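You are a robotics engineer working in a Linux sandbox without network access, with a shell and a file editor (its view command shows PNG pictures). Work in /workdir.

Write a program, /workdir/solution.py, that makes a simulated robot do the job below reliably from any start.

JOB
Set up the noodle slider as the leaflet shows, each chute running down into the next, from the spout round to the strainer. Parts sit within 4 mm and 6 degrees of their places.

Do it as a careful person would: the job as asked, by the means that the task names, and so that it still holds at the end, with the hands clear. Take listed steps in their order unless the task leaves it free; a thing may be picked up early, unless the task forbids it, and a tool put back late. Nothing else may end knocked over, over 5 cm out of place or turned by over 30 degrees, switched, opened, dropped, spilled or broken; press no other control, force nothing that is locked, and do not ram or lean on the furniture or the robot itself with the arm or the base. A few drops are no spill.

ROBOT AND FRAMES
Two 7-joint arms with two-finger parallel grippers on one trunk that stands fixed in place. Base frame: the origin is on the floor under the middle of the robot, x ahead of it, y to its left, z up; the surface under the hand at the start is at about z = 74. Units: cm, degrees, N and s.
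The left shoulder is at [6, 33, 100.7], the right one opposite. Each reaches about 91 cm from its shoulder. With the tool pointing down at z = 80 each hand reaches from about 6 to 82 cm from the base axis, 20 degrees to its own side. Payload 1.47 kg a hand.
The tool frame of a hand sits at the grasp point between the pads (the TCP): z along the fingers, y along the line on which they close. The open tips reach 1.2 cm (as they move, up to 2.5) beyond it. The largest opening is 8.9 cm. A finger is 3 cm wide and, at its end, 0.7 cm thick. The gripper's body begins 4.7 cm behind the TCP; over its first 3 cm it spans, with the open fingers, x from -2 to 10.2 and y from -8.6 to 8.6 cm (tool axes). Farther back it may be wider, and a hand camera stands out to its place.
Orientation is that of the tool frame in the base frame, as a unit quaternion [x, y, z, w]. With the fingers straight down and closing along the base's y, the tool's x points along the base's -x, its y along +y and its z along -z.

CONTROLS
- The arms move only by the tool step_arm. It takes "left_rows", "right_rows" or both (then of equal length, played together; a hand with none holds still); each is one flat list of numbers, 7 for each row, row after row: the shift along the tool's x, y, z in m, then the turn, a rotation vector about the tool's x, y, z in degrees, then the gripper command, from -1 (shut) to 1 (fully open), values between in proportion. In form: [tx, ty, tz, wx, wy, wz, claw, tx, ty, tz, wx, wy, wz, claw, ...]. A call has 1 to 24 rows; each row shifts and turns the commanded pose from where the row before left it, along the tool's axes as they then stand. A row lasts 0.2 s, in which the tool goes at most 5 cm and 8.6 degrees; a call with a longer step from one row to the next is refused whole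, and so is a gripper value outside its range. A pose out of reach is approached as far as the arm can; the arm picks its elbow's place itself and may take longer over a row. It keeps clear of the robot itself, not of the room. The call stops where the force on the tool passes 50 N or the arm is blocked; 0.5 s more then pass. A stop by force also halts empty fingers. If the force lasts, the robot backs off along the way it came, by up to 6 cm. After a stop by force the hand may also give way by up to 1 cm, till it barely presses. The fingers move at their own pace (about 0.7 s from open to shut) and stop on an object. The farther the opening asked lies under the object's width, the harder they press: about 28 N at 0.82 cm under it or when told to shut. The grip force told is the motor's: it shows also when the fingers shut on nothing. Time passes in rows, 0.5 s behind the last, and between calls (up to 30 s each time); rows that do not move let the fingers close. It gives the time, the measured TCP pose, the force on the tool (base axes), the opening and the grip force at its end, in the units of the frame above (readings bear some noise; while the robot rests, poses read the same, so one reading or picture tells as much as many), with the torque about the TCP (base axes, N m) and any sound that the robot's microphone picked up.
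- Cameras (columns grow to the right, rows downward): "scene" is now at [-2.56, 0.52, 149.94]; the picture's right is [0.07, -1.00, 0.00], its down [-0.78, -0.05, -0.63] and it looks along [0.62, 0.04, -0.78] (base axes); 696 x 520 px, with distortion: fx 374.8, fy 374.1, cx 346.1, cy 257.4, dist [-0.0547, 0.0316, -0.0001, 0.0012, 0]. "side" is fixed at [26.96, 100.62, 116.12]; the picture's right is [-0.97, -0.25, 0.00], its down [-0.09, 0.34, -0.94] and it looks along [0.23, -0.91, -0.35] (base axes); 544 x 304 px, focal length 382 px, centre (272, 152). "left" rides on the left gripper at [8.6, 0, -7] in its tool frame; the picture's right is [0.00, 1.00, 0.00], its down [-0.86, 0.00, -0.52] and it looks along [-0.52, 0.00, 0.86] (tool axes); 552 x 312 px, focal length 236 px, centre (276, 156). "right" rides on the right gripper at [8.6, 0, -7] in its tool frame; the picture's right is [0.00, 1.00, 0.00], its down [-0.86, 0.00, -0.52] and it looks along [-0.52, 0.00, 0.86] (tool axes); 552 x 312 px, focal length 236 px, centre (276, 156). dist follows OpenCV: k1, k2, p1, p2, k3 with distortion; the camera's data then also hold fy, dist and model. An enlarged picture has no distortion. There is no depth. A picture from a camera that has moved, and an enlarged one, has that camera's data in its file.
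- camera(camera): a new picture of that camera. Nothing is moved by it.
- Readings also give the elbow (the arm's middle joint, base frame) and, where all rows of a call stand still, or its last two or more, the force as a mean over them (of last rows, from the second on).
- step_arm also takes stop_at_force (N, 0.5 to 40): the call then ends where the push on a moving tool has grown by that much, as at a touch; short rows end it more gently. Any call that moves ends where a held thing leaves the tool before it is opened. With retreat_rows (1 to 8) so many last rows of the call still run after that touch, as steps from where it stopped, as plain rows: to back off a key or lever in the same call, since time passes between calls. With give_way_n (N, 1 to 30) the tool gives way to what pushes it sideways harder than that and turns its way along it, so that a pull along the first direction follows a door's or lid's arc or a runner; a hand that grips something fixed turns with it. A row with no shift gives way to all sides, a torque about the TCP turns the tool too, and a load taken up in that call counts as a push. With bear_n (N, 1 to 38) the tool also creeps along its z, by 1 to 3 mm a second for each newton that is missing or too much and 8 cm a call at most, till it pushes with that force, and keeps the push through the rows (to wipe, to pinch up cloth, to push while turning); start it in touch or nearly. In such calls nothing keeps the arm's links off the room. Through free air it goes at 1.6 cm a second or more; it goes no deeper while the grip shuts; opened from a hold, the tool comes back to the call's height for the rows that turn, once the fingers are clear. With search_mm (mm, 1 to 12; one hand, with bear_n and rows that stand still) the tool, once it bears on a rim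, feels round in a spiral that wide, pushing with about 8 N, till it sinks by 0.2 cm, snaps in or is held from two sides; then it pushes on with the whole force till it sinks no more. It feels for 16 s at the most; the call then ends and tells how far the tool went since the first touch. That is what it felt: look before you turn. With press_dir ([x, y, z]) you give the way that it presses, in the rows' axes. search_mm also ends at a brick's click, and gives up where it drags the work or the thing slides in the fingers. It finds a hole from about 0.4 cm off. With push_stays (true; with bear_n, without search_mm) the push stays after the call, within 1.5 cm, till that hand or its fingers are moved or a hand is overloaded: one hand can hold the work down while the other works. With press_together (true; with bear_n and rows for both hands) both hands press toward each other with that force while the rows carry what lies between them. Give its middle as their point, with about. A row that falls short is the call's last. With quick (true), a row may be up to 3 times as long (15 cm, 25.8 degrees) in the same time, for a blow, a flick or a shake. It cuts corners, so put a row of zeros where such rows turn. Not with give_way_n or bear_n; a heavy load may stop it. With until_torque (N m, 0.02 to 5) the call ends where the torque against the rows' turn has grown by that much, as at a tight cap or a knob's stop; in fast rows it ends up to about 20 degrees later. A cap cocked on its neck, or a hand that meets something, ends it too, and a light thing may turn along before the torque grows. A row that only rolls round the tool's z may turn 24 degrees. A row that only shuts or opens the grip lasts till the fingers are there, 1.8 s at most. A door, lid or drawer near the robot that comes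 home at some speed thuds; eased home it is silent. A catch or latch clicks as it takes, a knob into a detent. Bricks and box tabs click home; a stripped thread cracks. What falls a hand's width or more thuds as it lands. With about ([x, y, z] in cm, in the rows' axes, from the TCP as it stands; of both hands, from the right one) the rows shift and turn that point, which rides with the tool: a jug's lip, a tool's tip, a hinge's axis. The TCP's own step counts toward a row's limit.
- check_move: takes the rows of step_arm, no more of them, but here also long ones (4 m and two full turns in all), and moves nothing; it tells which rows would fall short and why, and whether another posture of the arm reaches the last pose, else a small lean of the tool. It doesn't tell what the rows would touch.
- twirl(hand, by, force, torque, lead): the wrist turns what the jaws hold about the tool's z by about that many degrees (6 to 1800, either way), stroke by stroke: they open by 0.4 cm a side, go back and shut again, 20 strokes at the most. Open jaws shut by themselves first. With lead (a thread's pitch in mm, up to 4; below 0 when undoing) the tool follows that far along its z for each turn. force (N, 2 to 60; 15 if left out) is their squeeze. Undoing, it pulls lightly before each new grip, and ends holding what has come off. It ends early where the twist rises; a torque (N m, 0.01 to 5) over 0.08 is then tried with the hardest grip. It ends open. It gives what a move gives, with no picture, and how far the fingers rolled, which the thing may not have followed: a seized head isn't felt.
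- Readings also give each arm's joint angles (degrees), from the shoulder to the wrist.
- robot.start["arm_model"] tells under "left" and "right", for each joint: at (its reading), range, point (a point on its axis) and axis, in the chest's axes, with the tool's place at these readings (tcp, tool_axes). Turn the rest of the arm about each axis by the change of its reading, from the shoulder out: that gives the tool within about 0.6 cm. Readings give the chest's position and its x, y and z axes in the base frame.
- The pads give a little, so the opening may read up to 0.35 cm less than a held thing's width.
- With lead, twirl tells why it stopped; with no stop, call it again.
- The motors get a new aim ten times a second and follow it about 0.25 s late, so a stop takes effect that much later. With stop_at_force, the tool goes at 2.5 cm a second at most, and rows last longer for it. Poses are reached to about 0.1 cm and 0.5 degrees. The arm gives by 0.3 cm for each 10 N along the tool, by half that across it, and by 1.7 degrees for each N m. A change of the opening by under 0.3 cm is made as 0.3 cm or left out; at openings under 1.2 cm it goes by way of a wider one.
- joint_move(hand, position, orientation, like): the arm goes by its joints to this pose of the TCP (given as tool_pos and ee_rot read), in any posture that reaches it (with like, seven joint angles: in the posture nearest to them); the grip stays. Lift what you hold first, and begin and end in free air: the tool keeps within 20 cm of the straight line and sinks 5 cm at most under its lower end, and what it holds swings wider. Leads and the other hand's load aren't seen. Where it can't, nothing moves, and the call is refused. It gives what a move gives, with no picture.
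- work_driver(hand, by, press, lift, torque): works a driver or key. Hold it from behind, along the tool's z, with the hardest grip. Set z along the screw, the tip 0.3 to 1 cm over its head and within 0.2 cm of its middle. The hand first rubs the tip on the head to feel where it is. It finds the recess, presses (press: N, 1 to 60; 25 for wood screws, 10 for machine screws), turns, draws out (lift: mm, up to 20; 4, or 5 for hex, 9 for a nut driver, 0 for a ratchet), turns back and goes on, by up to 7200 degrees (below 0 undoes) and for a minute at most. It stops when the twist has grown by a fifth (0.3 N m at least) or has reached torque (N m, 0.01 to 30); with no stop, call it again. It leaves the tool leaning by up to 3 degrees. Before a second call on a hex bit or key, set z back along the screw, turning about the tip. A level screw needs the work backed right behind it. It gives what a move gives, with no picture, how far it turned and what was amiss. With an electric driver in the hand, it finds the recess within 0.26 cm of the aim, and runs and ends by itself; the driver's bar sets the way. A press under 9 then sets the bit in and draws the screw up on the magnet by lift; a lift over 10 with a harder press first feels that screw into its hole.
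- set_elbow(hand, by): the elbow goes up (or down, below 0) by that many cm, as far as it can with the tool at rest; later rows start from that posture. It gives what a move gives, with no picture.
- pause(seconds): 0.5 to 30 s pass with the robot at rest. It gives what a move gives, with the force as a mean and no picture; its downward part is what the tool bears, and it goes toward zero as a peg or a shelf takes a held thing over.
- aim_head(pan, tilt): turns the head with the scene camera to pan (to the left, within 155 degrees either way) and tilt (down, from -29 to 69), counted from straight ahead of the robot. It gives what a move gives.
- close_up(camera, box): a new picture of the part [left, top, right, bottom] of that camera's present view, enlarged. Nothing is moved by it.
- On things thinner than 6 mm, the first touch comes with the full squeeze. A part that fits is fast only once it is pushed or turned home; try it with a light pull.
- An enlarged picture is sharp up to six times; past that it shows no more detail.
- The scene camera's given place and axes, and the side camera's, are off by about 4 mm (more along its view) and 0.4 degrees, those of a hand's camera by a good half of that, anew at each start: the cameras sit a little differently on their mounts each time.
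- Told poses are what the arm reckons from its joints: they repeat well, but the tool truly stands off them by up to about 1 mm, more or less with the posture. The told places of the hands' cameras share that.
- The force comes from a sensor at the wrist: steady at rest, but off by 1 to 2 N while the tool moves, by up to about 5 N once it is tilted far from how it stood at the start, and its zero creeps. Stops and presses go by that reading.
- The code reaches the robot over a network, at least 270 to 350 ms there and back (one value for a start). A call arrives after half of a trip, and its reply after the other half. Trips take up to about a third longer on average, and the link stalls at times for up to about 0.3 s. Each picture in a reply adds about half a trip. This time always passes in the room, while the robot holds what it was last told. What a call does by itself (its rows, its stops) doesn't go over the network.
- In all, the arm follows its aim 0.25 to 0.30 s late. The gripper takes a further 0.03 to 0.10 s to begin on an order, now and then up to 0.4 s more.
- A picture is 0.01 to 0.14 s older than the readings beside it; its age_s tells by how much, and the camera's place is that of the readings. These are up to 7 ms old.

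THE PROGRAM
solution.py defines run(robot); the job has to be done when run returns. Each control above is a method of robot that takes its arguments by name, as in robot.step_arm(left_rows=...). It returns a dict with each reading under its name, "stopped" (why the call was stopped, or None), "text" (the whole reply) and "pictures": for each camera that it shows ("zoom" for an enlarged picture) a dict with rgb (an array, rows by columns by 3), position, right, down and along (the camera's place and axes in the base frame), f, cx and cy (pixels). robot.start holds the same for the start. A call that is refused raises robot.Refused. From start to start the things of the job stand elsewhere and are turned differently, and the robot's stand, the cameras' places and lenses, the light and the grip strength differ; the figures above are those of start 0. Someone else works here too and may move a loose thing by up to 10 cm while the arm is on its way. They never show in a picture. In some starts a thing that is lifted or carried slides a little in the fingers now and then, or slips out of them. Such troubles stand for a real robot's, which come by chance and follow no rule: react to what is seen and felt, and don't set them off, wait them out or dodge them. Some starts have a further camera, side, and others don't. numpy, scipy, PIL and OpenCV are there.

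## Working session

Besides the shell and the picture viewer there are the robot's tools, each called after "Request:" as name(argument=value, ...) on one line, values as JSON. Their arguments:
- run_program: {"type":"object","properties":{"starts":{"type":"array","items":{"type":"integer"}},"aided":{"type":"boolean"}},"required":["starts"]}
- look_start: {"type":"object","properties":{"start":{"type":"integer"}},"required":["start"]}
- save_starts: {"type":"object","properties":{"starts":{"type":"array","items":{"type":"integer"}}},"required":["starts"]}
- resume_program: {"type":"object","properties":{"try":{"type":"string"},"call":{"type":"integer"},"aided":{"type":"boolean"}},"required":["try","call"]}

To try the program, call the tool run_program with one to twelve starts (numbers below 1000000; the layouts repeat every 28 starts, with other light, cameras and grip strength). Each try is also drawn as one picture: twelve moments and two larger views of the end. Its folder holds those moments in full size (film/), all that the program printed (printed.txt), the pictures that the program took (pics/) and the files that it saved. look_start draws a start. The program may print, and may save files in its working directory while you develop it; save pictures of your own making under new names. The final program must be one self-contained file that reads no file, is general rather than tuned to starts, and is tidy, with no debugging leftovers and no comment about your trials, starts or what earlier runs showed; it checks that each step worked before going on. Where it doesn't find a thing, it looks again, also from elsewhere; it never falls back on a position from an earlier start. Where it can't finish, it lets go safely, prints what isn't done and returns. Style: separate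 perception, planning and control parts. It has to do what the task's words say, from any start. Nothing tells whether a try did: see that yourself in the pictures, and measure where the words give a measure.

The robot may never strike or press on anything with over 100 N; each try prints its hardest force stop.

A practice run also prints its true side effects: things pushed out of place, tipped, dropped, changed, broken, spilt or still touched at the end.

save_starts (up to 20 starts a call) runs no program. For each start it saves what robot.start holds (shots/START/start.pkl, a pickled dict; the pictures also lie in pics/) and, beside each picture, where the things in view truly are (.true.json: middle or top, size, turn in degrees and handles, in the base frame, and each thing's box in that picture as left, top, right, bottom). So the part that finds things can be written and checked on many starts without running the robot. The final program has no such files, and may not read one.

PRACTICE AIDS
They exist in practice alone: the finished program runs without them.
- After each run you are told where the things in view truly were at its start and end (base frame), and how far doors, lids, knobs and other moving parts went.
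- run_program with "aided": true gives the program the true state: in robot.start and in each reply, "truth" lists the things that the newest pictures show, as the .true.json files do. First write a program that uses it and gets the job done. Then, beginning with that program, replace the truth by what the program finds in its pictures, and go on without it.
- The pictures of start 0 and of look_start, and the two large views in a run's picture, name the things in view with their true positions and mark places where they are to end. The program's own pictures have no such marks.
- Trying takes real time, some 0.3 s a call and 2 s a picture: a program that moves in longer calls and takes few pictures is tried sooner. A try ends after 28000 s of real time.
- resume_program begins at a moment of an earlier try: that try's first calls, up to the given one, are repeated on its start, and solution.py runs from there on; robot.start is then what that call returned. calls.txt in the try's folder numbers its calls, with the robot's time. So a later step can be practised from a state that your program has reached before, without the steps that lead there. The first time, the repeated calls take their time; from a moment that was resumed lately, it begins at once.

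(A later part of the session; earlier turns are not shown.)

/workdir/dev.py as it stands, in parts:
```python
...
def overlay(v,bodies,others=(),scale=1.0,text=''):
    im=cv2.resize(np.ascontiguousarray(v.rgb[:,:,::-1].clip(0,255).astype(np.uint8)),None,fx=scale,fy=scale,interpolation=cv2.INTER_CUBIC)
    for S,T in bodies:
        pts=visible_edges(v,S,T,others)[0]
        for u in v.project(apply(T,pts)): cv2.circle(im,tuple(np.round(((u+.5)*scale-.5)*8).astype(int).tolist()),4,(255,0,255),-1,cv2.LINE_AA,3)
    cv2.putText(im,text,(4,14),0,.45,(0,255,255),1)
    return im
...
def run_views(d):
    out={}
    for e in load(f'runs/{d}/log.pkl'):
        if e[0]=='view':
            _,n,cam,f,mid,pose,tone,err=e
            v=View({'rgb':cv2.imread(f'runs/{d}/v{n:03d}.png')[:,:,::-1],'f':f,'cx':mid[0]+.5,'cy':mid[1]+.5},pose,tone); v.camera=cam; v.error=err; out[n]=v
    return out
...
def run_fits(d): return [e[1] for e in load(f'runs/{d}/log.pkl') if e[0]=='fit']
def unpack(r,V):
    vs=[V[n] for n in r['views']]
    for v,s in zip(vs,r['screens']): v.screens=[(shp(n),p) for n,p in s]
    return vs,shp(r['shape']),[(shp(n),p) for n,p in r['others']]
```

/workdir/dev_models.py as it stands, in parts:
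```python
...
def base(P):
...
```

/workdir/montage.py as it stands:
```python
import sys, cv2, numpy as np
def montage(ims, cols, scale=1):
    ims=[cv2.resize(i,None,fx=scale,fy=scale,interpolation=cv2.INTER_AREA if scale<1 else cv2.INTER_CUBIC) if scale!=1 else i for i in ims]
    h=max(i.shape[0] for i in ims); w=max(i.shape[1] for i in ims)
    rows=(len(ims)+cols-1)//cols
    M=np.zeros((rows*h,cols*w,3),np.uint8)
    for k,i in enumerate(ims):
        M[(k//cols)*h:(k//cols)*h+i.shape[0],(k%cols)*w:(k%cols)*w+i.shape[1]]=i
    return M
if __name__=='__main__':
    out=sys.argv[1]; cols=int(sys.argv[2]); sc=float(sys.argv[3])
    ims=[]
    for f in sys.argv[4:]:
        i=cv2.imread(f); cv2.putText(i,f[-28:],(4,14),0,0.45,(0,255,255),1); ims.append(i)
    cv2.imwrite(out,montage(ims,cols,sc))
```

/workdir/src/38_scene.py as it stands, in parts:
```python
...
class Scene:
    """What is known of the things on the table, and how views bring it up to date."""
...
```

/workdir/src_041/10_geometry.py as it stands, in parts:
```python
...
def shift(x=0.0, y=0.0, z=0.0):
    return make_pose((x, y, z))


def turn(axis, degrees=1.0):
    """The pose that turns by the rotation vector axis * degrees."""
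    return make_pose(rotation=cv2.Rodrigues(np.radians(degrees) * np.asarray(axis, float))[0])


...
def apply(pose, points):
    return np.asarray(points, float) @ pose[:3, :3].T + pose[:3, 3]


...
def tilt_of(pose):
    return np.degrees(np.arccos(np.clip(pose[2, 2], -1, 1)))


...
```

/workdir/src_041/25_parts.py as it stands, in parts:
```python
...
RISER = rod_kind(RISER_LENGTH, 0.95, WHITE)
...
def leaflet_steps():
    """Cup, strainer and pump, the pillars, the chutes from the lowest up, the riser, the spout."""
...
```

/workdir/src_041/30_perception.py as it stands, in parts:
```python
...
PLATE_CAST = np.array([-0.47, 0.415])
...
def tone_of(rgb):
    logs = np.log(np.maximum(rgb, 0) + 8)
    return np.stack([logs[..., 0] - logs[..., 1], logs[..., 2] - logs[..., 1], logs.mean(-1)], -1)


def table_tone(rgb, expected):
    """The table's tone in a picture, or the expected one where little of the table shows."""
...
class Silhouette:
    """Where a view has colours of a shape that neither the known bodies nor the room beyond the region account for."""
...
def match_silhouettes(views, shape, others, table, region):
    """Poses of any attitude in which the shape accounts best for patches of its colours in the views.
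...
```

View /workdir/tmp/m1.png

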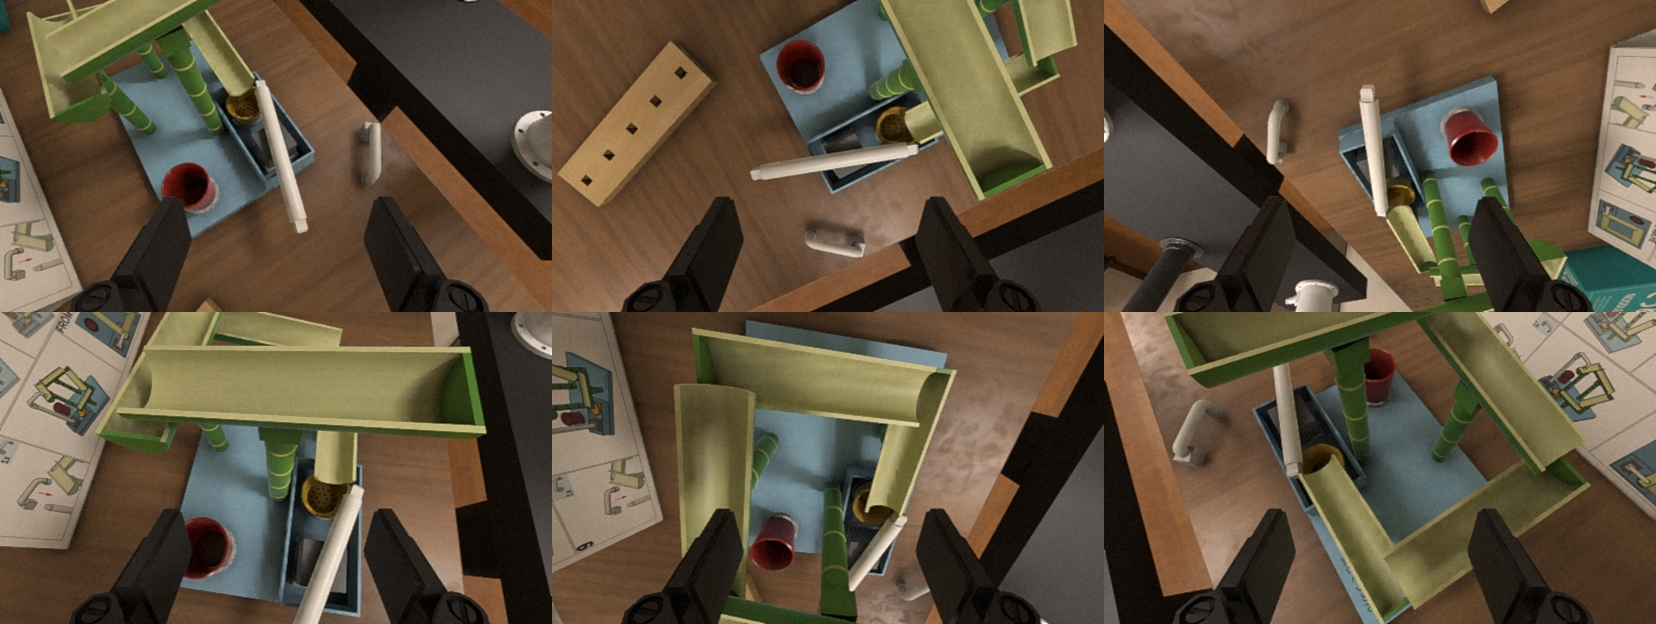

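```bash
cd /workdir && cat src/30_perception.py
```

```text
# ---------------------------------------------------------------- perception

# A tone is log(red / green), log(blue / green) and log brightness; these count from the table's.
TABLE_TONE = np.array([0.26, -0.36, 4.35])
PALETTE = [(WOOD, 0.0, 0.0, 0.0), (WOOD, -0.12, 0.16, 0.25), (BEECH, -0.08, -0.02, 0.48),
           (BLUE, -0.49, 0.43, 0.5), (GREEN, -0.55, -0.40, -0.25), (PALE, -0.26, -0.04, 0.45),
           (RED, 0.70, 0.12, -0.95), (YELLOW, -0.02, -0.60, -0.1), (GREY, -0.26, 0.32, -0.1),
           (WHITE, -0.23, 0.26, 0.6), (DARK, -0.18, 0.24, -1.15), (TEAL, -1.25, 0.30, -0.25)]
PLATE_CAST = np.array([-0.47, 0.415])
NOTHING = -1


def tone_of(rgb):
    logs = np.log(np.maximum(rgb, 0) + 8)
    return np.stack([logs[..., 0] - logs[..., 1], logs[..., 2] - logs[..., 1], logs.mean(-1)], -1)


def table_tone(rgb, expected):
    """The table's tone in a picture, or the expected one where little of the table shows."""
    tones = tone_of(rgb[::4, ::4].astype(np.float32)).reshape(-1, 3)
    found = np.array(expected, float)
    for width in (0.16, 0.1):
        alike = np.linalg.norm(tones[:, :2] - found[:2], axis=1) < width
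        if alike.mean() < 0.08:
            return np.array(expected, float)
        found = np.median(tones[alike], axis=0)
    return found


def camera_pose(picture):
    axes = np.column_stack([picture["right"], picture["down"], picture["along"]])
    left, _, right = np.linalg.svd(axes)
    return make_pose(picture["position"], left @ right)


class View:
    """A picture without distortion, the pose of its camera and the table's tone in it."""

    def __init__(self, picture, pose, tone):
        self.rgb = np.asarray(picture["rgb"], np.float32)
        self.focal, self.middle = picture["f"], np.array([picture["cx"], picture["cy"]]) - 0.5
        self.size = np.array(self.rgb.shape[1::-1])
        self.pose, self.tone = pose, tone
        self.screens = []         # (shape, pose) of the fingers and what they held at the time

    def hiders(self, shape, others):
        """What may hide the shape, in the camera's frame."""
        to_camera = invert(self.pose)
        return [(s, to_camera @ p) for s, p in (*others, *(screen for screen in self.screens if screen[0] is not shape))]

    def pixels(self, local):
        return self.middle + self.focal * local[..., :2] / np.maximum(local[..., 2:], 0.5)

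    def project(self, points):
        return self.pixels(apply(invert(self.pose), points))

    def rays(self, pixels):
        flat = (np.asarray(pixels, float) - self.middle) / self.focal
        return np.concatenate([flat, np.ones_like(flat[..., :1])], -1)

    def on_level(self, pixels, z):
        """Where the rays through these pixels meet the level plane at z."""
        ways = self.rays(pixels) @ self.pose[:3, :3].T
        return self.pose[:3, 3] + ways * (z - self.pose[2, 3]) / np.minimum(ways[..., 2:], -1e-3)

    def shows(self, pixels, border=3):
        return np.all((pixels >= border) & (pixels <= self.size - 1 - border), axis=-1)

    def likeness(self, rgb, spread=0.08, shade=0.5):
        """How like each colour of the palette these pixel values are, from 0 to 1."""
        tones = tone_of(rgb)
        width = spread ** 2 + (2.2 * np.exp(-tones[..., 2])) ** 2
        tones = tones - self.tone.astype(np.float32)
        result = np.zeros((TEAL + 1,) + width.shape, np.float32)
        for colour, red, blue, light in PALETTE:
            off = ((tones[..., 0] - red) ** 2 + (tones[..., 1] - blue) ** 2)
            off = off / (width + 0.06 * (red ** 2 + blue ** 2) * (colour in (GREEN, RED, YELLOW, TEAL)))
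            result[colour] = np.maximum(result[colour], np.exp(-0.5 * (off + ((tones[..., 2] - light) / shade) ** 2)))
        return result

    def chance(self, colours, scale):
        """For each pixel of the scaled picture, the chance that it has one of these colours."""
        small = cv2.resize(self.rgb, None, fx=scale, fy=scale, interpolation=cv2.INTER_AREA)
        likeness = self.likeness(small)
        return likeness[list(colours)].sum(0) / (likeness.sum(0) + 1e-3)

    def print_chance(self, scale):
        """The same for printed paper, which is white with fine dark lines all over."""
        grey, white = self.rgb.mean(2), cv2.blur(self.chance([WHITE], 1.0), (5, 5))
        lines = cv2.morphologyEx(grey, cv2.MORPH_BLACKHAT, np.ones((5, 5))) > 0.15 * (grey + 20)
        chance = np.minimum(cv2.blur(lines.astype(np.float32), (9, 9)) / 0.15, 1) * np.minimum(white / 0.4, 1)
        return cv2.resize(chance, None, fx=scale, fy=scale, interpolation=cv2.INTER_AREA)


def cast_rays(rays, bodies):
    """Depth and colour of what each ray meets first; bodies are (shape, pose in the camera's frame)."""
    nearness, colours = np.zeros(len(rays)), np.full(len(rays), NOTHING)
    ways = unit(rays)
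    for shape, pose in bodies:
        centre = apply(pose, shape.centre)
        near = np.nonzero(centre @ centre - np.maximum(ways @ centre, 0) ** 2 < shape.radius ** 2)[0]
        if not len(near):
            continue
        facing = np.nonzero(shape.normals @ invert(pose)[:3, 3] > shape.offsets + 1e-4)[0]
        triangles = apply(pose, shape.corners)[shape.faces[facing]].transpose(0, 2, 1)
        solid = np.abs(np.linalg.det(triangles)) > 1e-9
        if not solid.any():
            continue
        inverses = np.linalg.inv(triangles[solid]).astype(np.float32)
        a, b, c = (rays[near].astype(np.float32) @ inverses[:, k].T for k in range(3))
        hits = (a + b + c) * (np.minimum(np.minimum(a, b), c) >= -1e-6)
        first = hits.argmax(1)
        found = hits[np.arange(len(near)), first]
        closer = found > nearness[near]
        nearness[near[closer]] = found[closer]
        colours[near[closer]] = shape.colours[facing[solid][first[closer]]]
    return 1 / np.maximum(nearness, 1e-6), colours


def visible_edges(view, shape, pose, others, most=450):
    """Points on the shape's edges in view, their normals in the picture and the colours on both sides."""
    local = invert(view.pose) @ pose
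    front = (shape.normals @ invert(local)[:3, 3] > shape.offsets)[shape.edge_faces]
    edges = shape.edges[(front[:, 0] != front[:, 1]) | (shape.creases & front.any(1))]
    ends = apply(local, shape.corners)[edges]
    ahead = ends[..., 2].min(1) > 1
    edges, ends = edges[ahead], ends[ahead]
    spans = np.diff(view.pixels(ends), axis=1)[:, 0]
    lengths = np.linalg.norm(spans, axis=1)
    marks = np.concatenate([[0], np.cumsum(lengths)])
    at = np.arange(1.5, marks[-1], 3.0)
    k = np.searchsorted(marks, at) - 1
    share = (at - marks[k]) / lengths[k]
    share = (share * ends[k, 0, 2] / (share * ends[k, 0, 2] + (1 - share) * ends[k, 1, 2]))[:, None]
    points = shape.corners[edges[k, 0]] * (1 - share) + shape.corners[edges[k, 1]] * share
    keep = np.nonzero(view.shows(view.pixels(apply(local, points))))[0]
    keep = keep[::1 + len(keep) // (2 * most)]
    points, normals = points[keep], unit(spans[k[keep]])[:, ::-1] * (-1, 1)
    seen = apply(local, points)
    pixels = view.pixels(seen)
    rays = view.rays(np.concatenate([pixels, pixels - 1.7 * normals, pixels + 1.7 * normals]))
    depths, colours = cast_rays(rays, [(shape, local), *view.hiders(shape, others)])
    free = depths[:len(seen)] > seen[:, 2] - 0.06
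    return points[free], normals[free], colours.reshape(3, -1)[1:, free]


def edge_candidates(view, pixels, normals, sides, reach, count=4):
    """Offsets along each normal at which the picture has an edge, and how well each suits the colours."""
    half = int(reach) + 4
    steps = np.arange(-half, half + 0.25, 0.5)
    profile = 0
    for aside in (-1.2, 0, 1.2):
        grid = pixels[:, None] + steps[:, None] * normals[:, None] + aside * normals[:, None, ::-1] * (1, -1)
        grid = grid.astype(np.float32)
        profile += cv2.remap(view.rgb, grid[..., 0], grid[..., 1], cv2.INTER_CUBIC, None, cv2.BORDER_REPLICATE) / 3
    slope = 2 * np.linalg.norm(gaussian_filter1d(profile, 1.4, axis=1, order=1), axis=2)
    peaks = (slope >= np.roll(slope, 1, 1)) & (slope > np.roll(slope, -1, 1)) & (np.abs(steps) <= reach)
    contrast = (slope / (profile.mean(2) + 30)) ** 2
    likeness = view.likeness(gaussian_filter1d(profile, 1.0, axis=1), spread=0.13, shade=0.9)
    rows = np.arange(len(pixels))
    weights = peaks * contrast / (contrast + 0.035 ** 2)
    for own, other, lag in ((sides[0], sides[1], 4), (sides[1], sides[0], -4)):
        suits = np.where((own == NOTHING)[:, None], 1 - 0.75 * likeness[other, rows], 0.15 + 0.85 * likeness[own, rows])
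        weights = weights * np.roll(suits, lag, 1)
    best = np.clip(np.argsort(-weights, axis=1)[:, :count], 1, len(steps) - 2)
    before, top, after = (slope[rows[:, None], best + d] for d in (-1, 0, 1))
    fraction = np.clip(0.5 * (before - after) / np.minimum(before - 2 * top + after, -1e-6), -0.5, 0.5)
    return steps[best] + 0.5 * fraction, weights[rows[:, None], best]


@dataclass
class Fit:
    pose: np.ndarray
    quality: float = 0.0      # the share of the outline that lies on edges of the picture
    support: float = 0.0      # the same for all edges, weighted by how well their colours suit
    firmness: float = 0.0     # the same share in the direction of shift that is confirmed least
    covariance: np.ndarray = None


def align_edges(slopes, offsets, weights, start, widths, tries):
    """The change of the unknowns (each with a unit prior) that brings most points onto candidates."""
    size = len(start)
    spread = np.random.default_rng(0).normal(size=(tries, size)) * np.linspace(0, 1.2, tries)[:, None]
    changes, products = spread, np.einsum("mi,mj->mij", slopes, slopes).reshape(len(slopes), -1)
    trust = min(0.25, 60 / len(slopes))
    for number, width in enumerate(widths):
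        misses = offsets - (changes @ slopes.T)[..., None]
        pull = weights * np.exp(-0.5 * np.minimum((misses / width) ** 2, 40))
        total = pull.sum(2) + 0.06
        if number and number % 3 == 0 and len(changes) > 4:
            scores = trust * np.log(total).sum(1) - 0.5 * np.sum((start + changes) ** 2, axis=1)
            keep = np.argsort(-scores)[:max(4, len(changes) // 2)]
            changes, pull, total = changes[keep], pull[keep], total[keep]
        pull *= (trust / width ** 2 / total)[..., None]
        information = (pull.sum(2) @ products).reshape(-1, size, size) + np.eye(size)
        changes = np.linalg.solve(information, ((pull * offsets).sum(2) @ slopes - start)[..., None])[..., 0]
    best = np.argmax(trust * np.log(total).sum(1) - 0.5 * np.sum((start + changes) ** 2, axis=1))
    return changes[best], information[best]


def refine_pose(views, shape, guess, spread, others, axes, blur, tries):
    """One fit from coarse to fine; blur is the share of the search's reach over which edges merge at first."""
    spread, held = np.asarray(spread, float), invert(axes) @ guess

    def pose_at(unknowns):
        return axes @ nudged(np.eye(4), unknowns * spread) @ held

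    unknowns = np.zeros(6)
    for stage, limit in enumerate((45, 7, 3)):
        pose, found = pose_at(unknowns), []
        for view in views:
            points, normals, sides = visible_edges(view, shape, pose, others)
            if len(points) < 3:
                continue
            pixels = view.project(apply(pose, points))
            slopes = np.stack([np.sum((view.project(apply(pose_at(unknowns + step), points)) - pixels) * normals, 1)
                               for step in 0.01 * np.eye(6)], 1) * 100
            reach = np.clip(2.2 * np.percentile(np.linalg.norm(slopes, axis=1), 80), 3, limit)
            found.append((slopes, *edge_candidates(view, pixels, normals, sides, reach), sides[0] != sides[1],
                          np.full(len(points), reach)))
        if sum(len(f[0]) for f in found) < 15:
            return Fit(guess)
        slopes, offsets, weights, outline, reach = map(np.concatenate, zip(*found))
        if stage == 0:
            widths = np.geomspace(max(blur * reach.mean(), 0.8), 0.8, 13)
        else:
            widths, tries = np.geomspace(max(reach.mean() / 4, 0.8), 0.55, 7), 1
        change, information = align_edges(slopes, offsets, weights, unknowns, widths, tries)
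        unknowns = unknowns + change
    match = np.max(weights * np.exp(-0.5 * ((offsets - (slopes @ change)[:, None]) / 0.9) ** 2), axis=1)
    if outline.sum() < 10:
        return Fit(guess)
    good, shifts = np.minimum(match[outline] / 0.25, 1), slopes[outline, :3] / spread[:3]
    firmness = eigvalsh(shifts.T * good @ shifts, shifts.T @ shifts + 1e-3 * np.eye(3))[0]
    return Fit(pose_at(unknowns), good.mean(), match.mean(), firmness, np.linalg.inv(information) * np.outer(spread, spread))


def fit_pose(views, shape, guess, spread, others=(), axes=None):
    """Fits the shape's edges to the views. spread says how far the guess may be off along and about the axes of a frame,
    by default level ones through the shape's centre. A blurred start reaches far, a sharp one tells close edges apart."""
    axes = shift(*apply(guess, shape.centre)) if axes is None else axes
    fits = [refine_pose(views, shape, guess, spread, others, axes, blur, tries) for blur, tries in ((0.25, 32), (0.07, 96))]
    return max(fits, key=attrgetter("support"))


def draw_outline(canvas, view, shape, pose, scale, origin=(0, 0)):
    for hull in shape.hulls:
        pixels = (view.project(apply(pose, hull)) + 0.5) * scale - 0.5 - origin
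        corners = np.round(np.clip(pixels, -4000, 4000) * 8).astype(np.int32)
        cv2.fillConvexPoly(canvas, cv2.convexHull(corners), 1, cv2.LINE_8, 3)
    return canvas


def match_outline(view, kind, attitudes, level, region, explained):
    """Places where the shape, standing on the level in one of the attitudes, covers a patch of its
    own colours. Gives (score, pose), best first; region(points) says where it may stand."""
    shape, tile, margin = kind.shape, 24, 100
    distance = np.linalg.norm(view.on_level(view.size / 2, level) - view.pose[:3, 3])
    scale = min(1.0, distance / view.focal / max(0.16, shape.radius / 30))
    chance = view.print_chance(scale) if kind is LEAFLET else view.chance(set(shape.colours) - {DARK}, scale)
    hidden = np.zeros(chance.shape, np.uint8)
    for other, pose in (*explained, *view.screens):
        draw_outline(hidden, view, other, pose, scale)
    hidden = cv2.dilate(hidden, np.ones((2, 2))) > 0
    evidence = np.pad(chance * ~hidden, margin)
    chance = np.pad(np.where(hidden, np.float32(0.4), chance), margin, constant_values=0.4)
    found = []
    for top, left in itertools.product(range(0, hidden.shape[0], tile), range(0, hidden.shape[1], tile)):
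        spots = ((left, top) + tile * np.array([(0.5, 0.5), (0, 0), (0, 1), (1, 0), (1, 1)]) + 0.5) / scale - 0.5
        if evidence[top + margin - 3:top + margin + tile + 3, left + margin - 3:left + margin + tile + 3].sum() < 15:
            continue
        for attitude in attitudes:
            centre = apply(attitude, shape.centre)
            point, *corners = view.on_level(spots, level + centre[2])
            depth = apply(invert(view.pose), point)[2]
            half = int(1.25 * shape.radius * view.focal * scale / max(depth, 1)) + 5
            if half > margin - tile or not region(corners).any():
                continue
            origin = np.array([left, top]) + tile // 2 - half
            inside = draw_outline(np.zeros((2 * half + 1,) * 2, np.uint8), view, shape,
                                  shift(*(point - centre)) @ attitude, scale, origin)
            band = cv2.dilate(inside, np.ones((7, 7))) - inside
            template = (inside / max(inside.sum(), 1) - 0.8 * band / max(band.sum(), 1)).astype(np.float32)
            window = chance[top + margin - half:, left + margin - half:][:tile + 2 * half, :tile + 2 * half]
            _, score, _, (x, y) = cv2.minMaxLoc(cv2.matchTemplate(window, template, cv2.TM_CCORR))
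            point = view.on_level((np.array([left + x, top + y]) + 0.5) / scale - 0.5, level + centre[2])
            if score > 0.25 and region(point):
                found.append((score, shift(*(point - centre)) @ attitude))
    return sorted(found, key=lambda item: -item[0])


class Silhouette:
    """Where a view has colours of a shape that neither the known bodies nor the room beyond the region account for."""

    def __init__(self, view, shape, others, table, region):
        self.view, self.shape, self.scale = view, shape, 280 / view.size[0]
        colours = sorted(set(shape.colours))
        maps = np.stack([view.chance([colour], self.scale) for colour in colours])
        rows, columns = np.indices(maps.shape[1:])
        pixels = (np.column_stack([columns.ravel(), rows.ravel()]) + 0.5) / self.scale - 0.5
        depths, expected = cast_rays(view.rays(pixels), view.hiders(shape, others))
        explained = np.isin(expected, colours) | ~region(view.on_level(pixels, table))
        explained = cv2.dilate(explained.reshape(rows.shape).astype(np.uint8), np.ones((3, 3))) > 0
        values = np.minimum(2.0 * maps.sum(0) + 0.5 * maps - 1, np.where(explained, 0.05, 2))
        self.values = np.stack([cv2.GaussianBlur(value.astype(np.float32), (0, 0), 0.8) for value in values])
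        self.depths = depths.reshape(rows.shape)
        self.layers = np.searchsorted(colours, shape.colours[shape.samples[1]])

    def pixels(self, count, random):
        """Pixels drawn from the unexplained patches."""
        weights = np.maximum(cv2.blur(self.values.max(0), (3, 3)), 0).astype(float) ** 2 + 1e-9
        rows, columns = np.unravel_index(random.choice(weights.size, count, p=weights.ravel() / weights.sum()), weights.shape)
        return (np.column_stack([columns, rows]) + 0.5) / self.scale - 0.5

    def scores(self, rotations, positions):
        """How much of these patches, less how much else, the shape covers in each of many poses."""
        points, faces = self.shape.samples
        to_camera = invert(self.view.pose).astype(np.float32)
        turned = (to_camera[:3, :3] @ rotations).transpose(0, 2, 1)
        local = points.astype(np.float32) @ turned + apply(to_camera, positions).astype(np.float32)[:, None]
        facing = np.maximum(-np.sum(self.shape.normals[faces].astype(np.float32) @ turned * local, 2), 0)
        columns, rows = ((self.view.pixels(local) + 0.5) * self.scale).astype(int).transpose(2, 0, 1)
        inside = (rows > 0) & (rows < self.depths.shape[0]) & (columns > 0) & (columns < self.depths.shape[1])
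        rows, columns = rows * inside, columns * inside
        shown = inside & (local[..., 2] < self.depths[rows, columns] + 0.4)
        return 4 * np.mean(facing / np.maximum(local[..., 2], 1) * shown * self.values[self.layers, rows, columns], 1)


def match_silhouettes(views, shape, others, table, region):
    """Poses of any attitude in which the shape accounts best for patches of its colours in the views.
    Gives (score, pose), best first; region(points) says where its middle may be."""
    silhouettes, random = [Silhouette(view, shape, others, table, region) for view in views], np.random.default_rng(0)
    spokes = shape.samples[0] - shape.centre

    def judge(rotations, centres):
        matrices = rotations.as_matrix().astype(np.float32)
        centres[:, 2] = np.maximum(centres[:, 2], table - (matrices[:, 2] @ spokes.T).min(1))
        origins = centres - matrices @ shape.centre
        scores = np.mean([silhouette.scores(matrices, origins) for silhouette in silhouettes], axis=0)
        return scores - 0.004 * (centres[:, 2] - table) - 9 * ~region(centres)

    count = 6000 // len(views)
    centres = np.vstack([each.view.on_level(each.pixels(count, random), table + 1 + random.exponential(4, (count, 1)))
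                         for each in silhouettes])
    rotations = Rotation.random(len(centres), 0)
    scores = judge(rotations, centres)
    for keep, step in zip(np.geomspace(500, 40, 22).astype(int), np.geomspace(1.0, 0.12, 22)):
        best = np.repeat(np.argsort(-scores)[:keep], 8)
        noise = step * random.normal(size=(len(best), 6)) * np.tile(np.linspace(0, 1.2, 8), keep)[:, None]
        rotations, centres = rotations[best] * Rotation.from_rotvec(0.45 * noise[:, 3:]), centres[best] + noise[:, :3]
        scores = judge(rotations, centres)
        best = 8 * np.arange(keep) + scores.reshape(keep, 8).argmax(1)
        rotations, centres, scores = rotations[best], centres[best], scores[best]
    return [(scores[k], make_pose(centres[k], rotations[k].as_matrix()) @ shift(*-shape.centre)) for k in np.argsort(-scores)]
```

```bash
cd /workdir && cat > tmp/q.py <<'E'
from dev import *
d='044_start25'; V=run_views(d); F=run_fits(d)
ims=[]
for key in ([38,39,40],[41,42,43]):
    rs=[r for r in F if r['views']==key]
    print(key,len(rs))
    for r in rs: print('  ',r['stage'],r['shape'],apply(r['guess'],RISER.shape.centre),'tilt %.0f'%tilt_of(r['guess']),'->',apply(r['pose'],RISER.shape.centre),r['pose'][:3,2],'q %.2f s %.2f f %.2f'%(r['quality'],r['support'],r['firmness']),r.get('credit'))
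    vs,S,others=unpack(rs[-1],V)
    sc=Scene(leaflet_steps()); sc.base.pose=shift(50.36,-0.1,74.02)@turn(Z,-90)
    m=match_silhouettes(vs,S,others,74.02,sc.on_table)
    for s,p in m[:3]+m[-2:]: print('%.2f'%s,apply(p,S.centre),p[:3,2])
    for v in vs:
        si=Silhouette(v,S,others,74.02,sc.on_table)
        a=overlay(v,[(S,m[0][1])],others); b=cv2.resize(((si.values.max(0)+1)*100).clip(0,255).astype(np.uint8),a.shape[1::-1]); ims+= [a,np.dstack([b]*3)]
cv2.imwrite('tmp/m1.png',montage(ims[0:6:2]+ims[1:6:2]+ims[6::2]+ims[7::2],3))
E
./py tmp/q.py
```

```text
[38, 39, 40] 21
   locate riser [43.98 10.49 89.02] tilt 0 -> [44.36 10.88 88.99] [0.02 0.01 1.  ] q 0.34 s 0.10 f 0.30 0.3372153784758307
   locate riser [63.74 25.37 85.22] tilt 0 -> [63.48 25.9  85.22] [-0.01  0.04  1.  ] q 0.28 s 0.07 f 0.24 None
   locate riser [62.16 30.53 85.22] tilt 0 -> [62.36 29.98 85.25] [ 0.03 -0.06  1.  ] q 0.26 s 0.06 f 0.20 None
   locate riser [60.59 35.7  85.22] tilt 0 -> [60.2  35.84 85.31] [-0.04 -0.    1.  ] q 0.28 s 0.07 f 0.24 None
   locate riser [59.01 40.86 85.22] tilt 0 -> [58.91 40.99 85.27] [-0.02  0.01  1.  ] q 0.27 s 0.08 f 0.23 None
   locate riser [57.44 46.03 85.22] tilt 0 -> [57.38 46.15 85.25] [0.01 0.   1.  ] q 0.21 s 0.06 f 0.17 None
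   locate riser [63.48 25.9  85.22] tilt 2 -> [63.56 25.93 85.24] [-0.04  0.03  1.  ] q 0.28 s 0.07 f 0.16 None
   locate riser [63.48 25.9  85.22] tilt 2 -> [63.48 26.02 85.24] [-0.05  0.04  1.  ] q 0.28 s 0.07 f 0.24 0.07333997789702636
   locate riser [63.48 25.9  85.22] tilt 2 -> [63.47 26.01 85.23] [-0.05  0.04  1.  ] q 0.27 s 0.07 f 0.21 None
   locate riser [62.36 29.98 85.25] tilt 4 -> [62.35 30.01 85.27] [ 0.03 -0.08  1.  ] q 0.26 s 0.07 f 0.12 None
   locate riser [62.36 29.98 85.25] tilt 4 -> [62.37 30.02 85.25] [ 0.03 -0.08  1.  ] q 0.26 s 0.07 f 0.22 0.049628785596067364
   locate riser [62.36 29.98 85.25] tilt 4 -> [62.48 29.85 85.25] [-0.04 -0.03  1.  ] q 0.26 s 0.06 f 0.25 None
   locate riser [60.2  35.84 85.31] tilt 2 -> [60.17 35.81 85.35] [-0.1 -0.   1. ] q 0.31 s 0.08 f 0.26 None
   locate riser [60.2  35.84 85.31] tilt 2 -> [60.17 35.81 85.35] [-0.1 -0.   1. ] q 0.31 s 0.08 f 0.26 None
   locate riser [60.2  35.84 85.31] tilt 2 -> [60.12 35.7  85.25] [-0.09  0.05  0.99] q 0.31 s 0.08 f 0.27 0.09637941928803573
   locate riser [58.91 40.99 85.27] tilt 1 -> [58.9  41.   85.29] [-0.02  0.01  1.  ] q 0.26 s 0.07 f 0.23 None
   locate riser [58.91 40.99 85.27] tilt 1 -> [58.89 41.   85.29] [-0.02  0.01  1.  ] q 0.26 s 0.07 f 0.24 None
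   locate riser [58.91 40.99 85.27] tilt 1 -> [58.89 41.01 85.28] [-0.02  0.01  1.  ] q 0.26 s 0.08 f 0.21 0.0
   locate riser [57.38 46.15 85.25] tilt 1 -> [57.23 46.19 85.23] [0.02 0.   1.  ] q 0.27 s 0.07 f 0.20 0.0
   locate riser [57.38 46.15 85.25] tilt 1 -> [57.22 46.16 85.21] [0.02 0.01 1.  ] q 0.25 s 0.06 f 0.12 None
   locate riser [57.38 46.15 85.25] tilt 1 -> [57.21 46.17 85.2 ] [0.02 0.01 1.  ] q 0.24 s 0.06 f 0.15 None
0.11 [44.03 -8.41 78.1 ] [-0.1  -0.96 -0.27]
0.10 [44.3  -6.75 80.19] [-0.15 -0.93 -0.34]
0.10 [43.71 -7.83 78.46] [0.11 0.96 0.27]
0.02 [41.64 49.75 79.52] [ 0.08 -0.95  0.3 ]
0.02 [ 50.23 -17.12  83.  ] [-0.46  0.78  0.43]
[41, 42, 43] 32
   locate riser [43.98 10.49 89.02] tilt 0 -> [44.08 10.54 88.67] [0.01 0.   1.  ] q 0.36 s 0.09 f 0.34 0.36448705221304767
   locate riser [63.74 25.37 85.22] tilt 0 -> [63.74 25.37 85.22] [0. 0. 1.] q 0.00 s 0.00 f 0.00 None
   locate riser [62.16 30.53 85.22] tilt 0 -> [62.16 30.53 85.22] [0. 0. 1.] q 0.00 s 0.00 f 0.00 None
   locate riser [60.59 35.7  85.22] tilt 0 -> [60.59 35.7  85.22] [0. 0. 1.] q 0.00 s 0.00 f 0.00 None
   locate riser [59.01 40.86 85.22] tilt 0 -> [59.01 40.86 85.22] [0. 0. 1.] q 0.00 s 0.00 f 0.00 None
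   locate riser [57.44 46.03 85.22] tilt 0 -> [57.44 46.03 85.22] [0. 0. 1.] q 0.00 s 0.00 f 0.00 None
   locate riser [28.93  8.66 75.18] tilt 90 -> [27.63  8.   74.16] [0.05 0.99 0.09] q 0.59 s 0.27 f 0.54 None
   locate riser [29.34  7.65 75.6 ] tilt 89 -> [28.28  7.63 75.08] [-0.13  0.98 -0.17] q 0.43 s 0.18 f 0.31 None
   locate riser [28.93  5.75 75.04] tilt 90 -> [27.41  5.17 73.77] [0.02 1.   0.02] q 0.61 s 0.28 f 0.49 None
   locate riser [30.48  5.46 75.36] tilt 90 -> [30.57  5.88 75.5 ] [-0.29  0.96  0.07] q 0.28 s 0.09 f 0.24 None
   locate riser [29.07  5.02 75.28] tilt 88 -> [27.54  5.13 73.95] [-0.01 -1.   -0.02] q 0.60 s 0.28 f 0.47 None
   locate riser [32.52  1.97 75.07] tilt 91 -> [32.71  2.54 74.47] [ 0.51 -0.86 -0.02] q 0.30 s 0.09 f 0.27 None
   locate riser [29.44  4.83 75.29] tilt 89 -> [27.72  4.9  74.28] [ 0.01 -1.    0.02] q 0.54 s 0.23 f 0.37 None
   locate riser [31.12  2.19 76.87] tilt 99 -> [30.05  2.28 76.86] [-0.27  0.92 -0.28] q 0.37 s 0.14 f 0.25 None
   locate riser [63.74 25.37 85.22] tilt 0 -> [63.74 25.37 85.22] [0. 0. 1.] q 0.00 s 0.00 f 0.00 0.0
   locate riser [63.74 25.37 85.22] tilt 0 -> [63.74 25.37 85.22] [0. 0. 1.] q 0.00 s 0.00 f 0.00 None
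   locate riser [63.74 25.37 85.22] tilt 0 -> [63.74 25.37 85.22] [0. 0. 1.] q 0.00 s 0.00 f 0.00 None
   locate riser [62.16 30.53 85.22] tilt 0 -> [62.16 30.53 85.22] [0. 0. 1.] q 0.00 s 0.00 f 0.00 0.0
   locate riser [62.16 30.53 85.22] tilt 0 -> [62.16 30.53 85.22] [0. 0. 1.] q 0.00 s 0.00 f 0.00 None
   locate riser [62.16 30.53 85.22] tilt 0 -> [62.16 30.53 85.22] [0. 0. 1.] q 0.00 s 0.00 f 0.00 None
   locate riser [60.59 35.7  85.22] tilt 0 -> [60.59 35.7  85.22] [0. 0. 1.] q 0.00 s 0.00 f 0.00 0.0
   locate riser [60.59 35.7  85.22] tilt 0 -> [60.59 35.7  85.22] [0. 0. 1.] q 0.00 s 0.00 f 0.00 None
   locate riser [60.59 35.7  85.22] tilt 0 -> [60.59 35.7  85.22] [0. 0. 1.] q 0.00 s 0.00 f 0.00 None
   locate riser [59.01 40.86 85.22] tilt 0 -> [59.01 40.86 85.22] [0. 0. 1.] q 0.00 s 0.00 f 0.00 0.0
   locate riser [59.01 40.86 85.22] tilt 0 -> [59.01 40.86 85.22] [0. 0. 1.] q 0.00 s 0.00 f 0.00 None
   locate riser [59.01 40.86 85.22] tilt 0 -> [59.01 40.86 85.22] [0. 0. 1.] q 0.00 s 0.00 f 0.00 None
   locate riser [57.44 46.03 85.22] tilt 0 -> [57.44 46.03 85.22] [0. 0. 1.] q 0.00 s 0.00 f 0.00 0.0
   locate riser [57.44 46.03 85.22] tilt 0 -> [57.44 46.03 85.22] [0. 0. 1.] q 0.00 s 0.00 f 0.00 None
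   locate riser [57.44 46.03 85.22] tilt 0 -> [57.44 46.03 85.22] [0. 0. 1.] q 0.00 s 0.00 f 0.00 None
   locate riser [27.54  5.13 73.95] tilt 91 -> [27.24  5.07 73.52] [ 0.01 -1.    0.02] q 0.59 s 0.28 f 0.43 0.5898203679616306
   locate riser [27.54  5.13 73.95] tilt 91 -> [27.26  5.08 73.56] [ 0.02 -1.    0.02] q 0.59 s 0.28 f 0.40 None
   locate riser [27.54  5.13 73.95] tilt 91 -> [27.24  5.1  73.53] [ 0.01 -1.    0.01] q 0.57 s 0.28 f 0.45 None
0.24 [29.21  2.97 75.34] [ 0.1  -0.99  0.04]
0.23 [29.92  3.56 75.3 ] [ 0.21 -0.98  0.04]
0.23 [29.33  5.63 75.07] [-0.1   0.99 -0.01]
0.18 [30.12  2.97 76.6 ] [ 0.19 -0.97  0.17]
0.18 [32.07 -0.18 76.94] [ 0.4  -0.89  0.2 ]
```

View /workdir/tmp/m1.png

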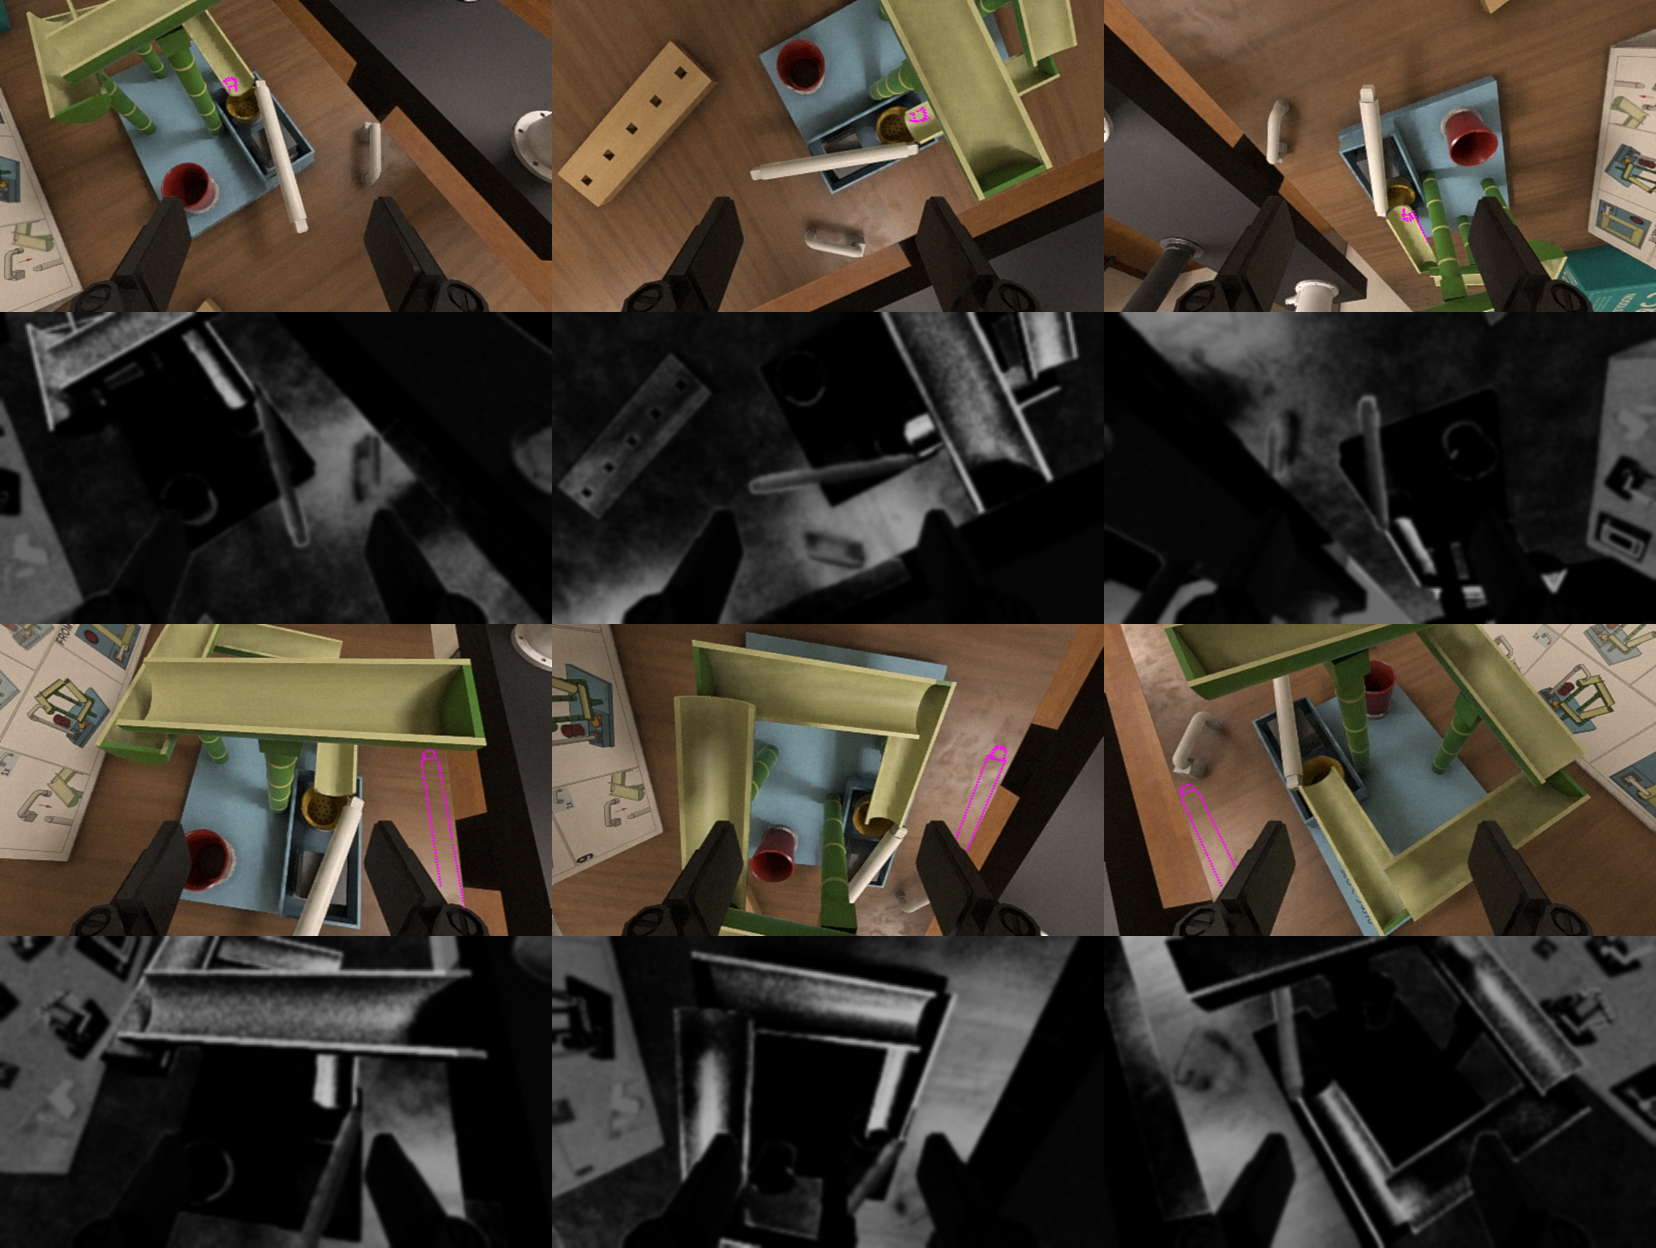

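```bash
cd /workdir && cat > tmp/q2.py <<'E'
from dev import *
d='044_start25'; V=run_views(d)
for n,(x,y),(rx,ry) in ((38,(175,130),(283,160)),(39,(290,60),(260,166)),(40,(320,120),(270,150)),(41,(235,160),(335,240))):
    v=V[n]; t=lambda x,y:np.median(tone_of(v.rgb[y-2:y+3,x-2:x+3]).reshape(-1,3),0)
    print(n,v.camera,'tone',v.tone,'plate cast',t(x,y)[:2]-PLATE_CAST,'riser',t(rx,ry),'riser-cast',t(rx,ry)-np.r_[t(x,y)[:2]-PLATE_CAST,v.tone[2]], 'table', table_tone(v.rgb,v.tone))
E
./py tmp/q2.py
```

```text
38 left tone [ 0.42 -0.52  4.32] plate cast [ 0.29 -0.39] riser [ 0.06 -0.08  5.38] riser-cast [-0.22  0.3   1.06] table [ 0.32 -0.39  4.31]
39 left tone [ 0.42 -0.52  4.34] plate cast [ 0.29 -0.36] riser [ 0.07 -0.1   5.28] riser-cast [-0.22  0.26  0.93] table [ 0.32 -0.38  4.34]
40 left tone [ 0.42 -0.52  4.41] plate cast [ 0.3  -0.36] riser [ 0.08 -0.1   5.34] riser-cast [-0.22  0.26  0.92] table [ 0.32 -0.38  4.41]
41 left tone [ 0.42 -0.52  4.41] plate cast [ 0.3  -0.41] riser [ 0.06 -0.08  5.41] riser-cast [-0.24  0.34  0.99] table [ 0.42 -0.52  4.41]
```

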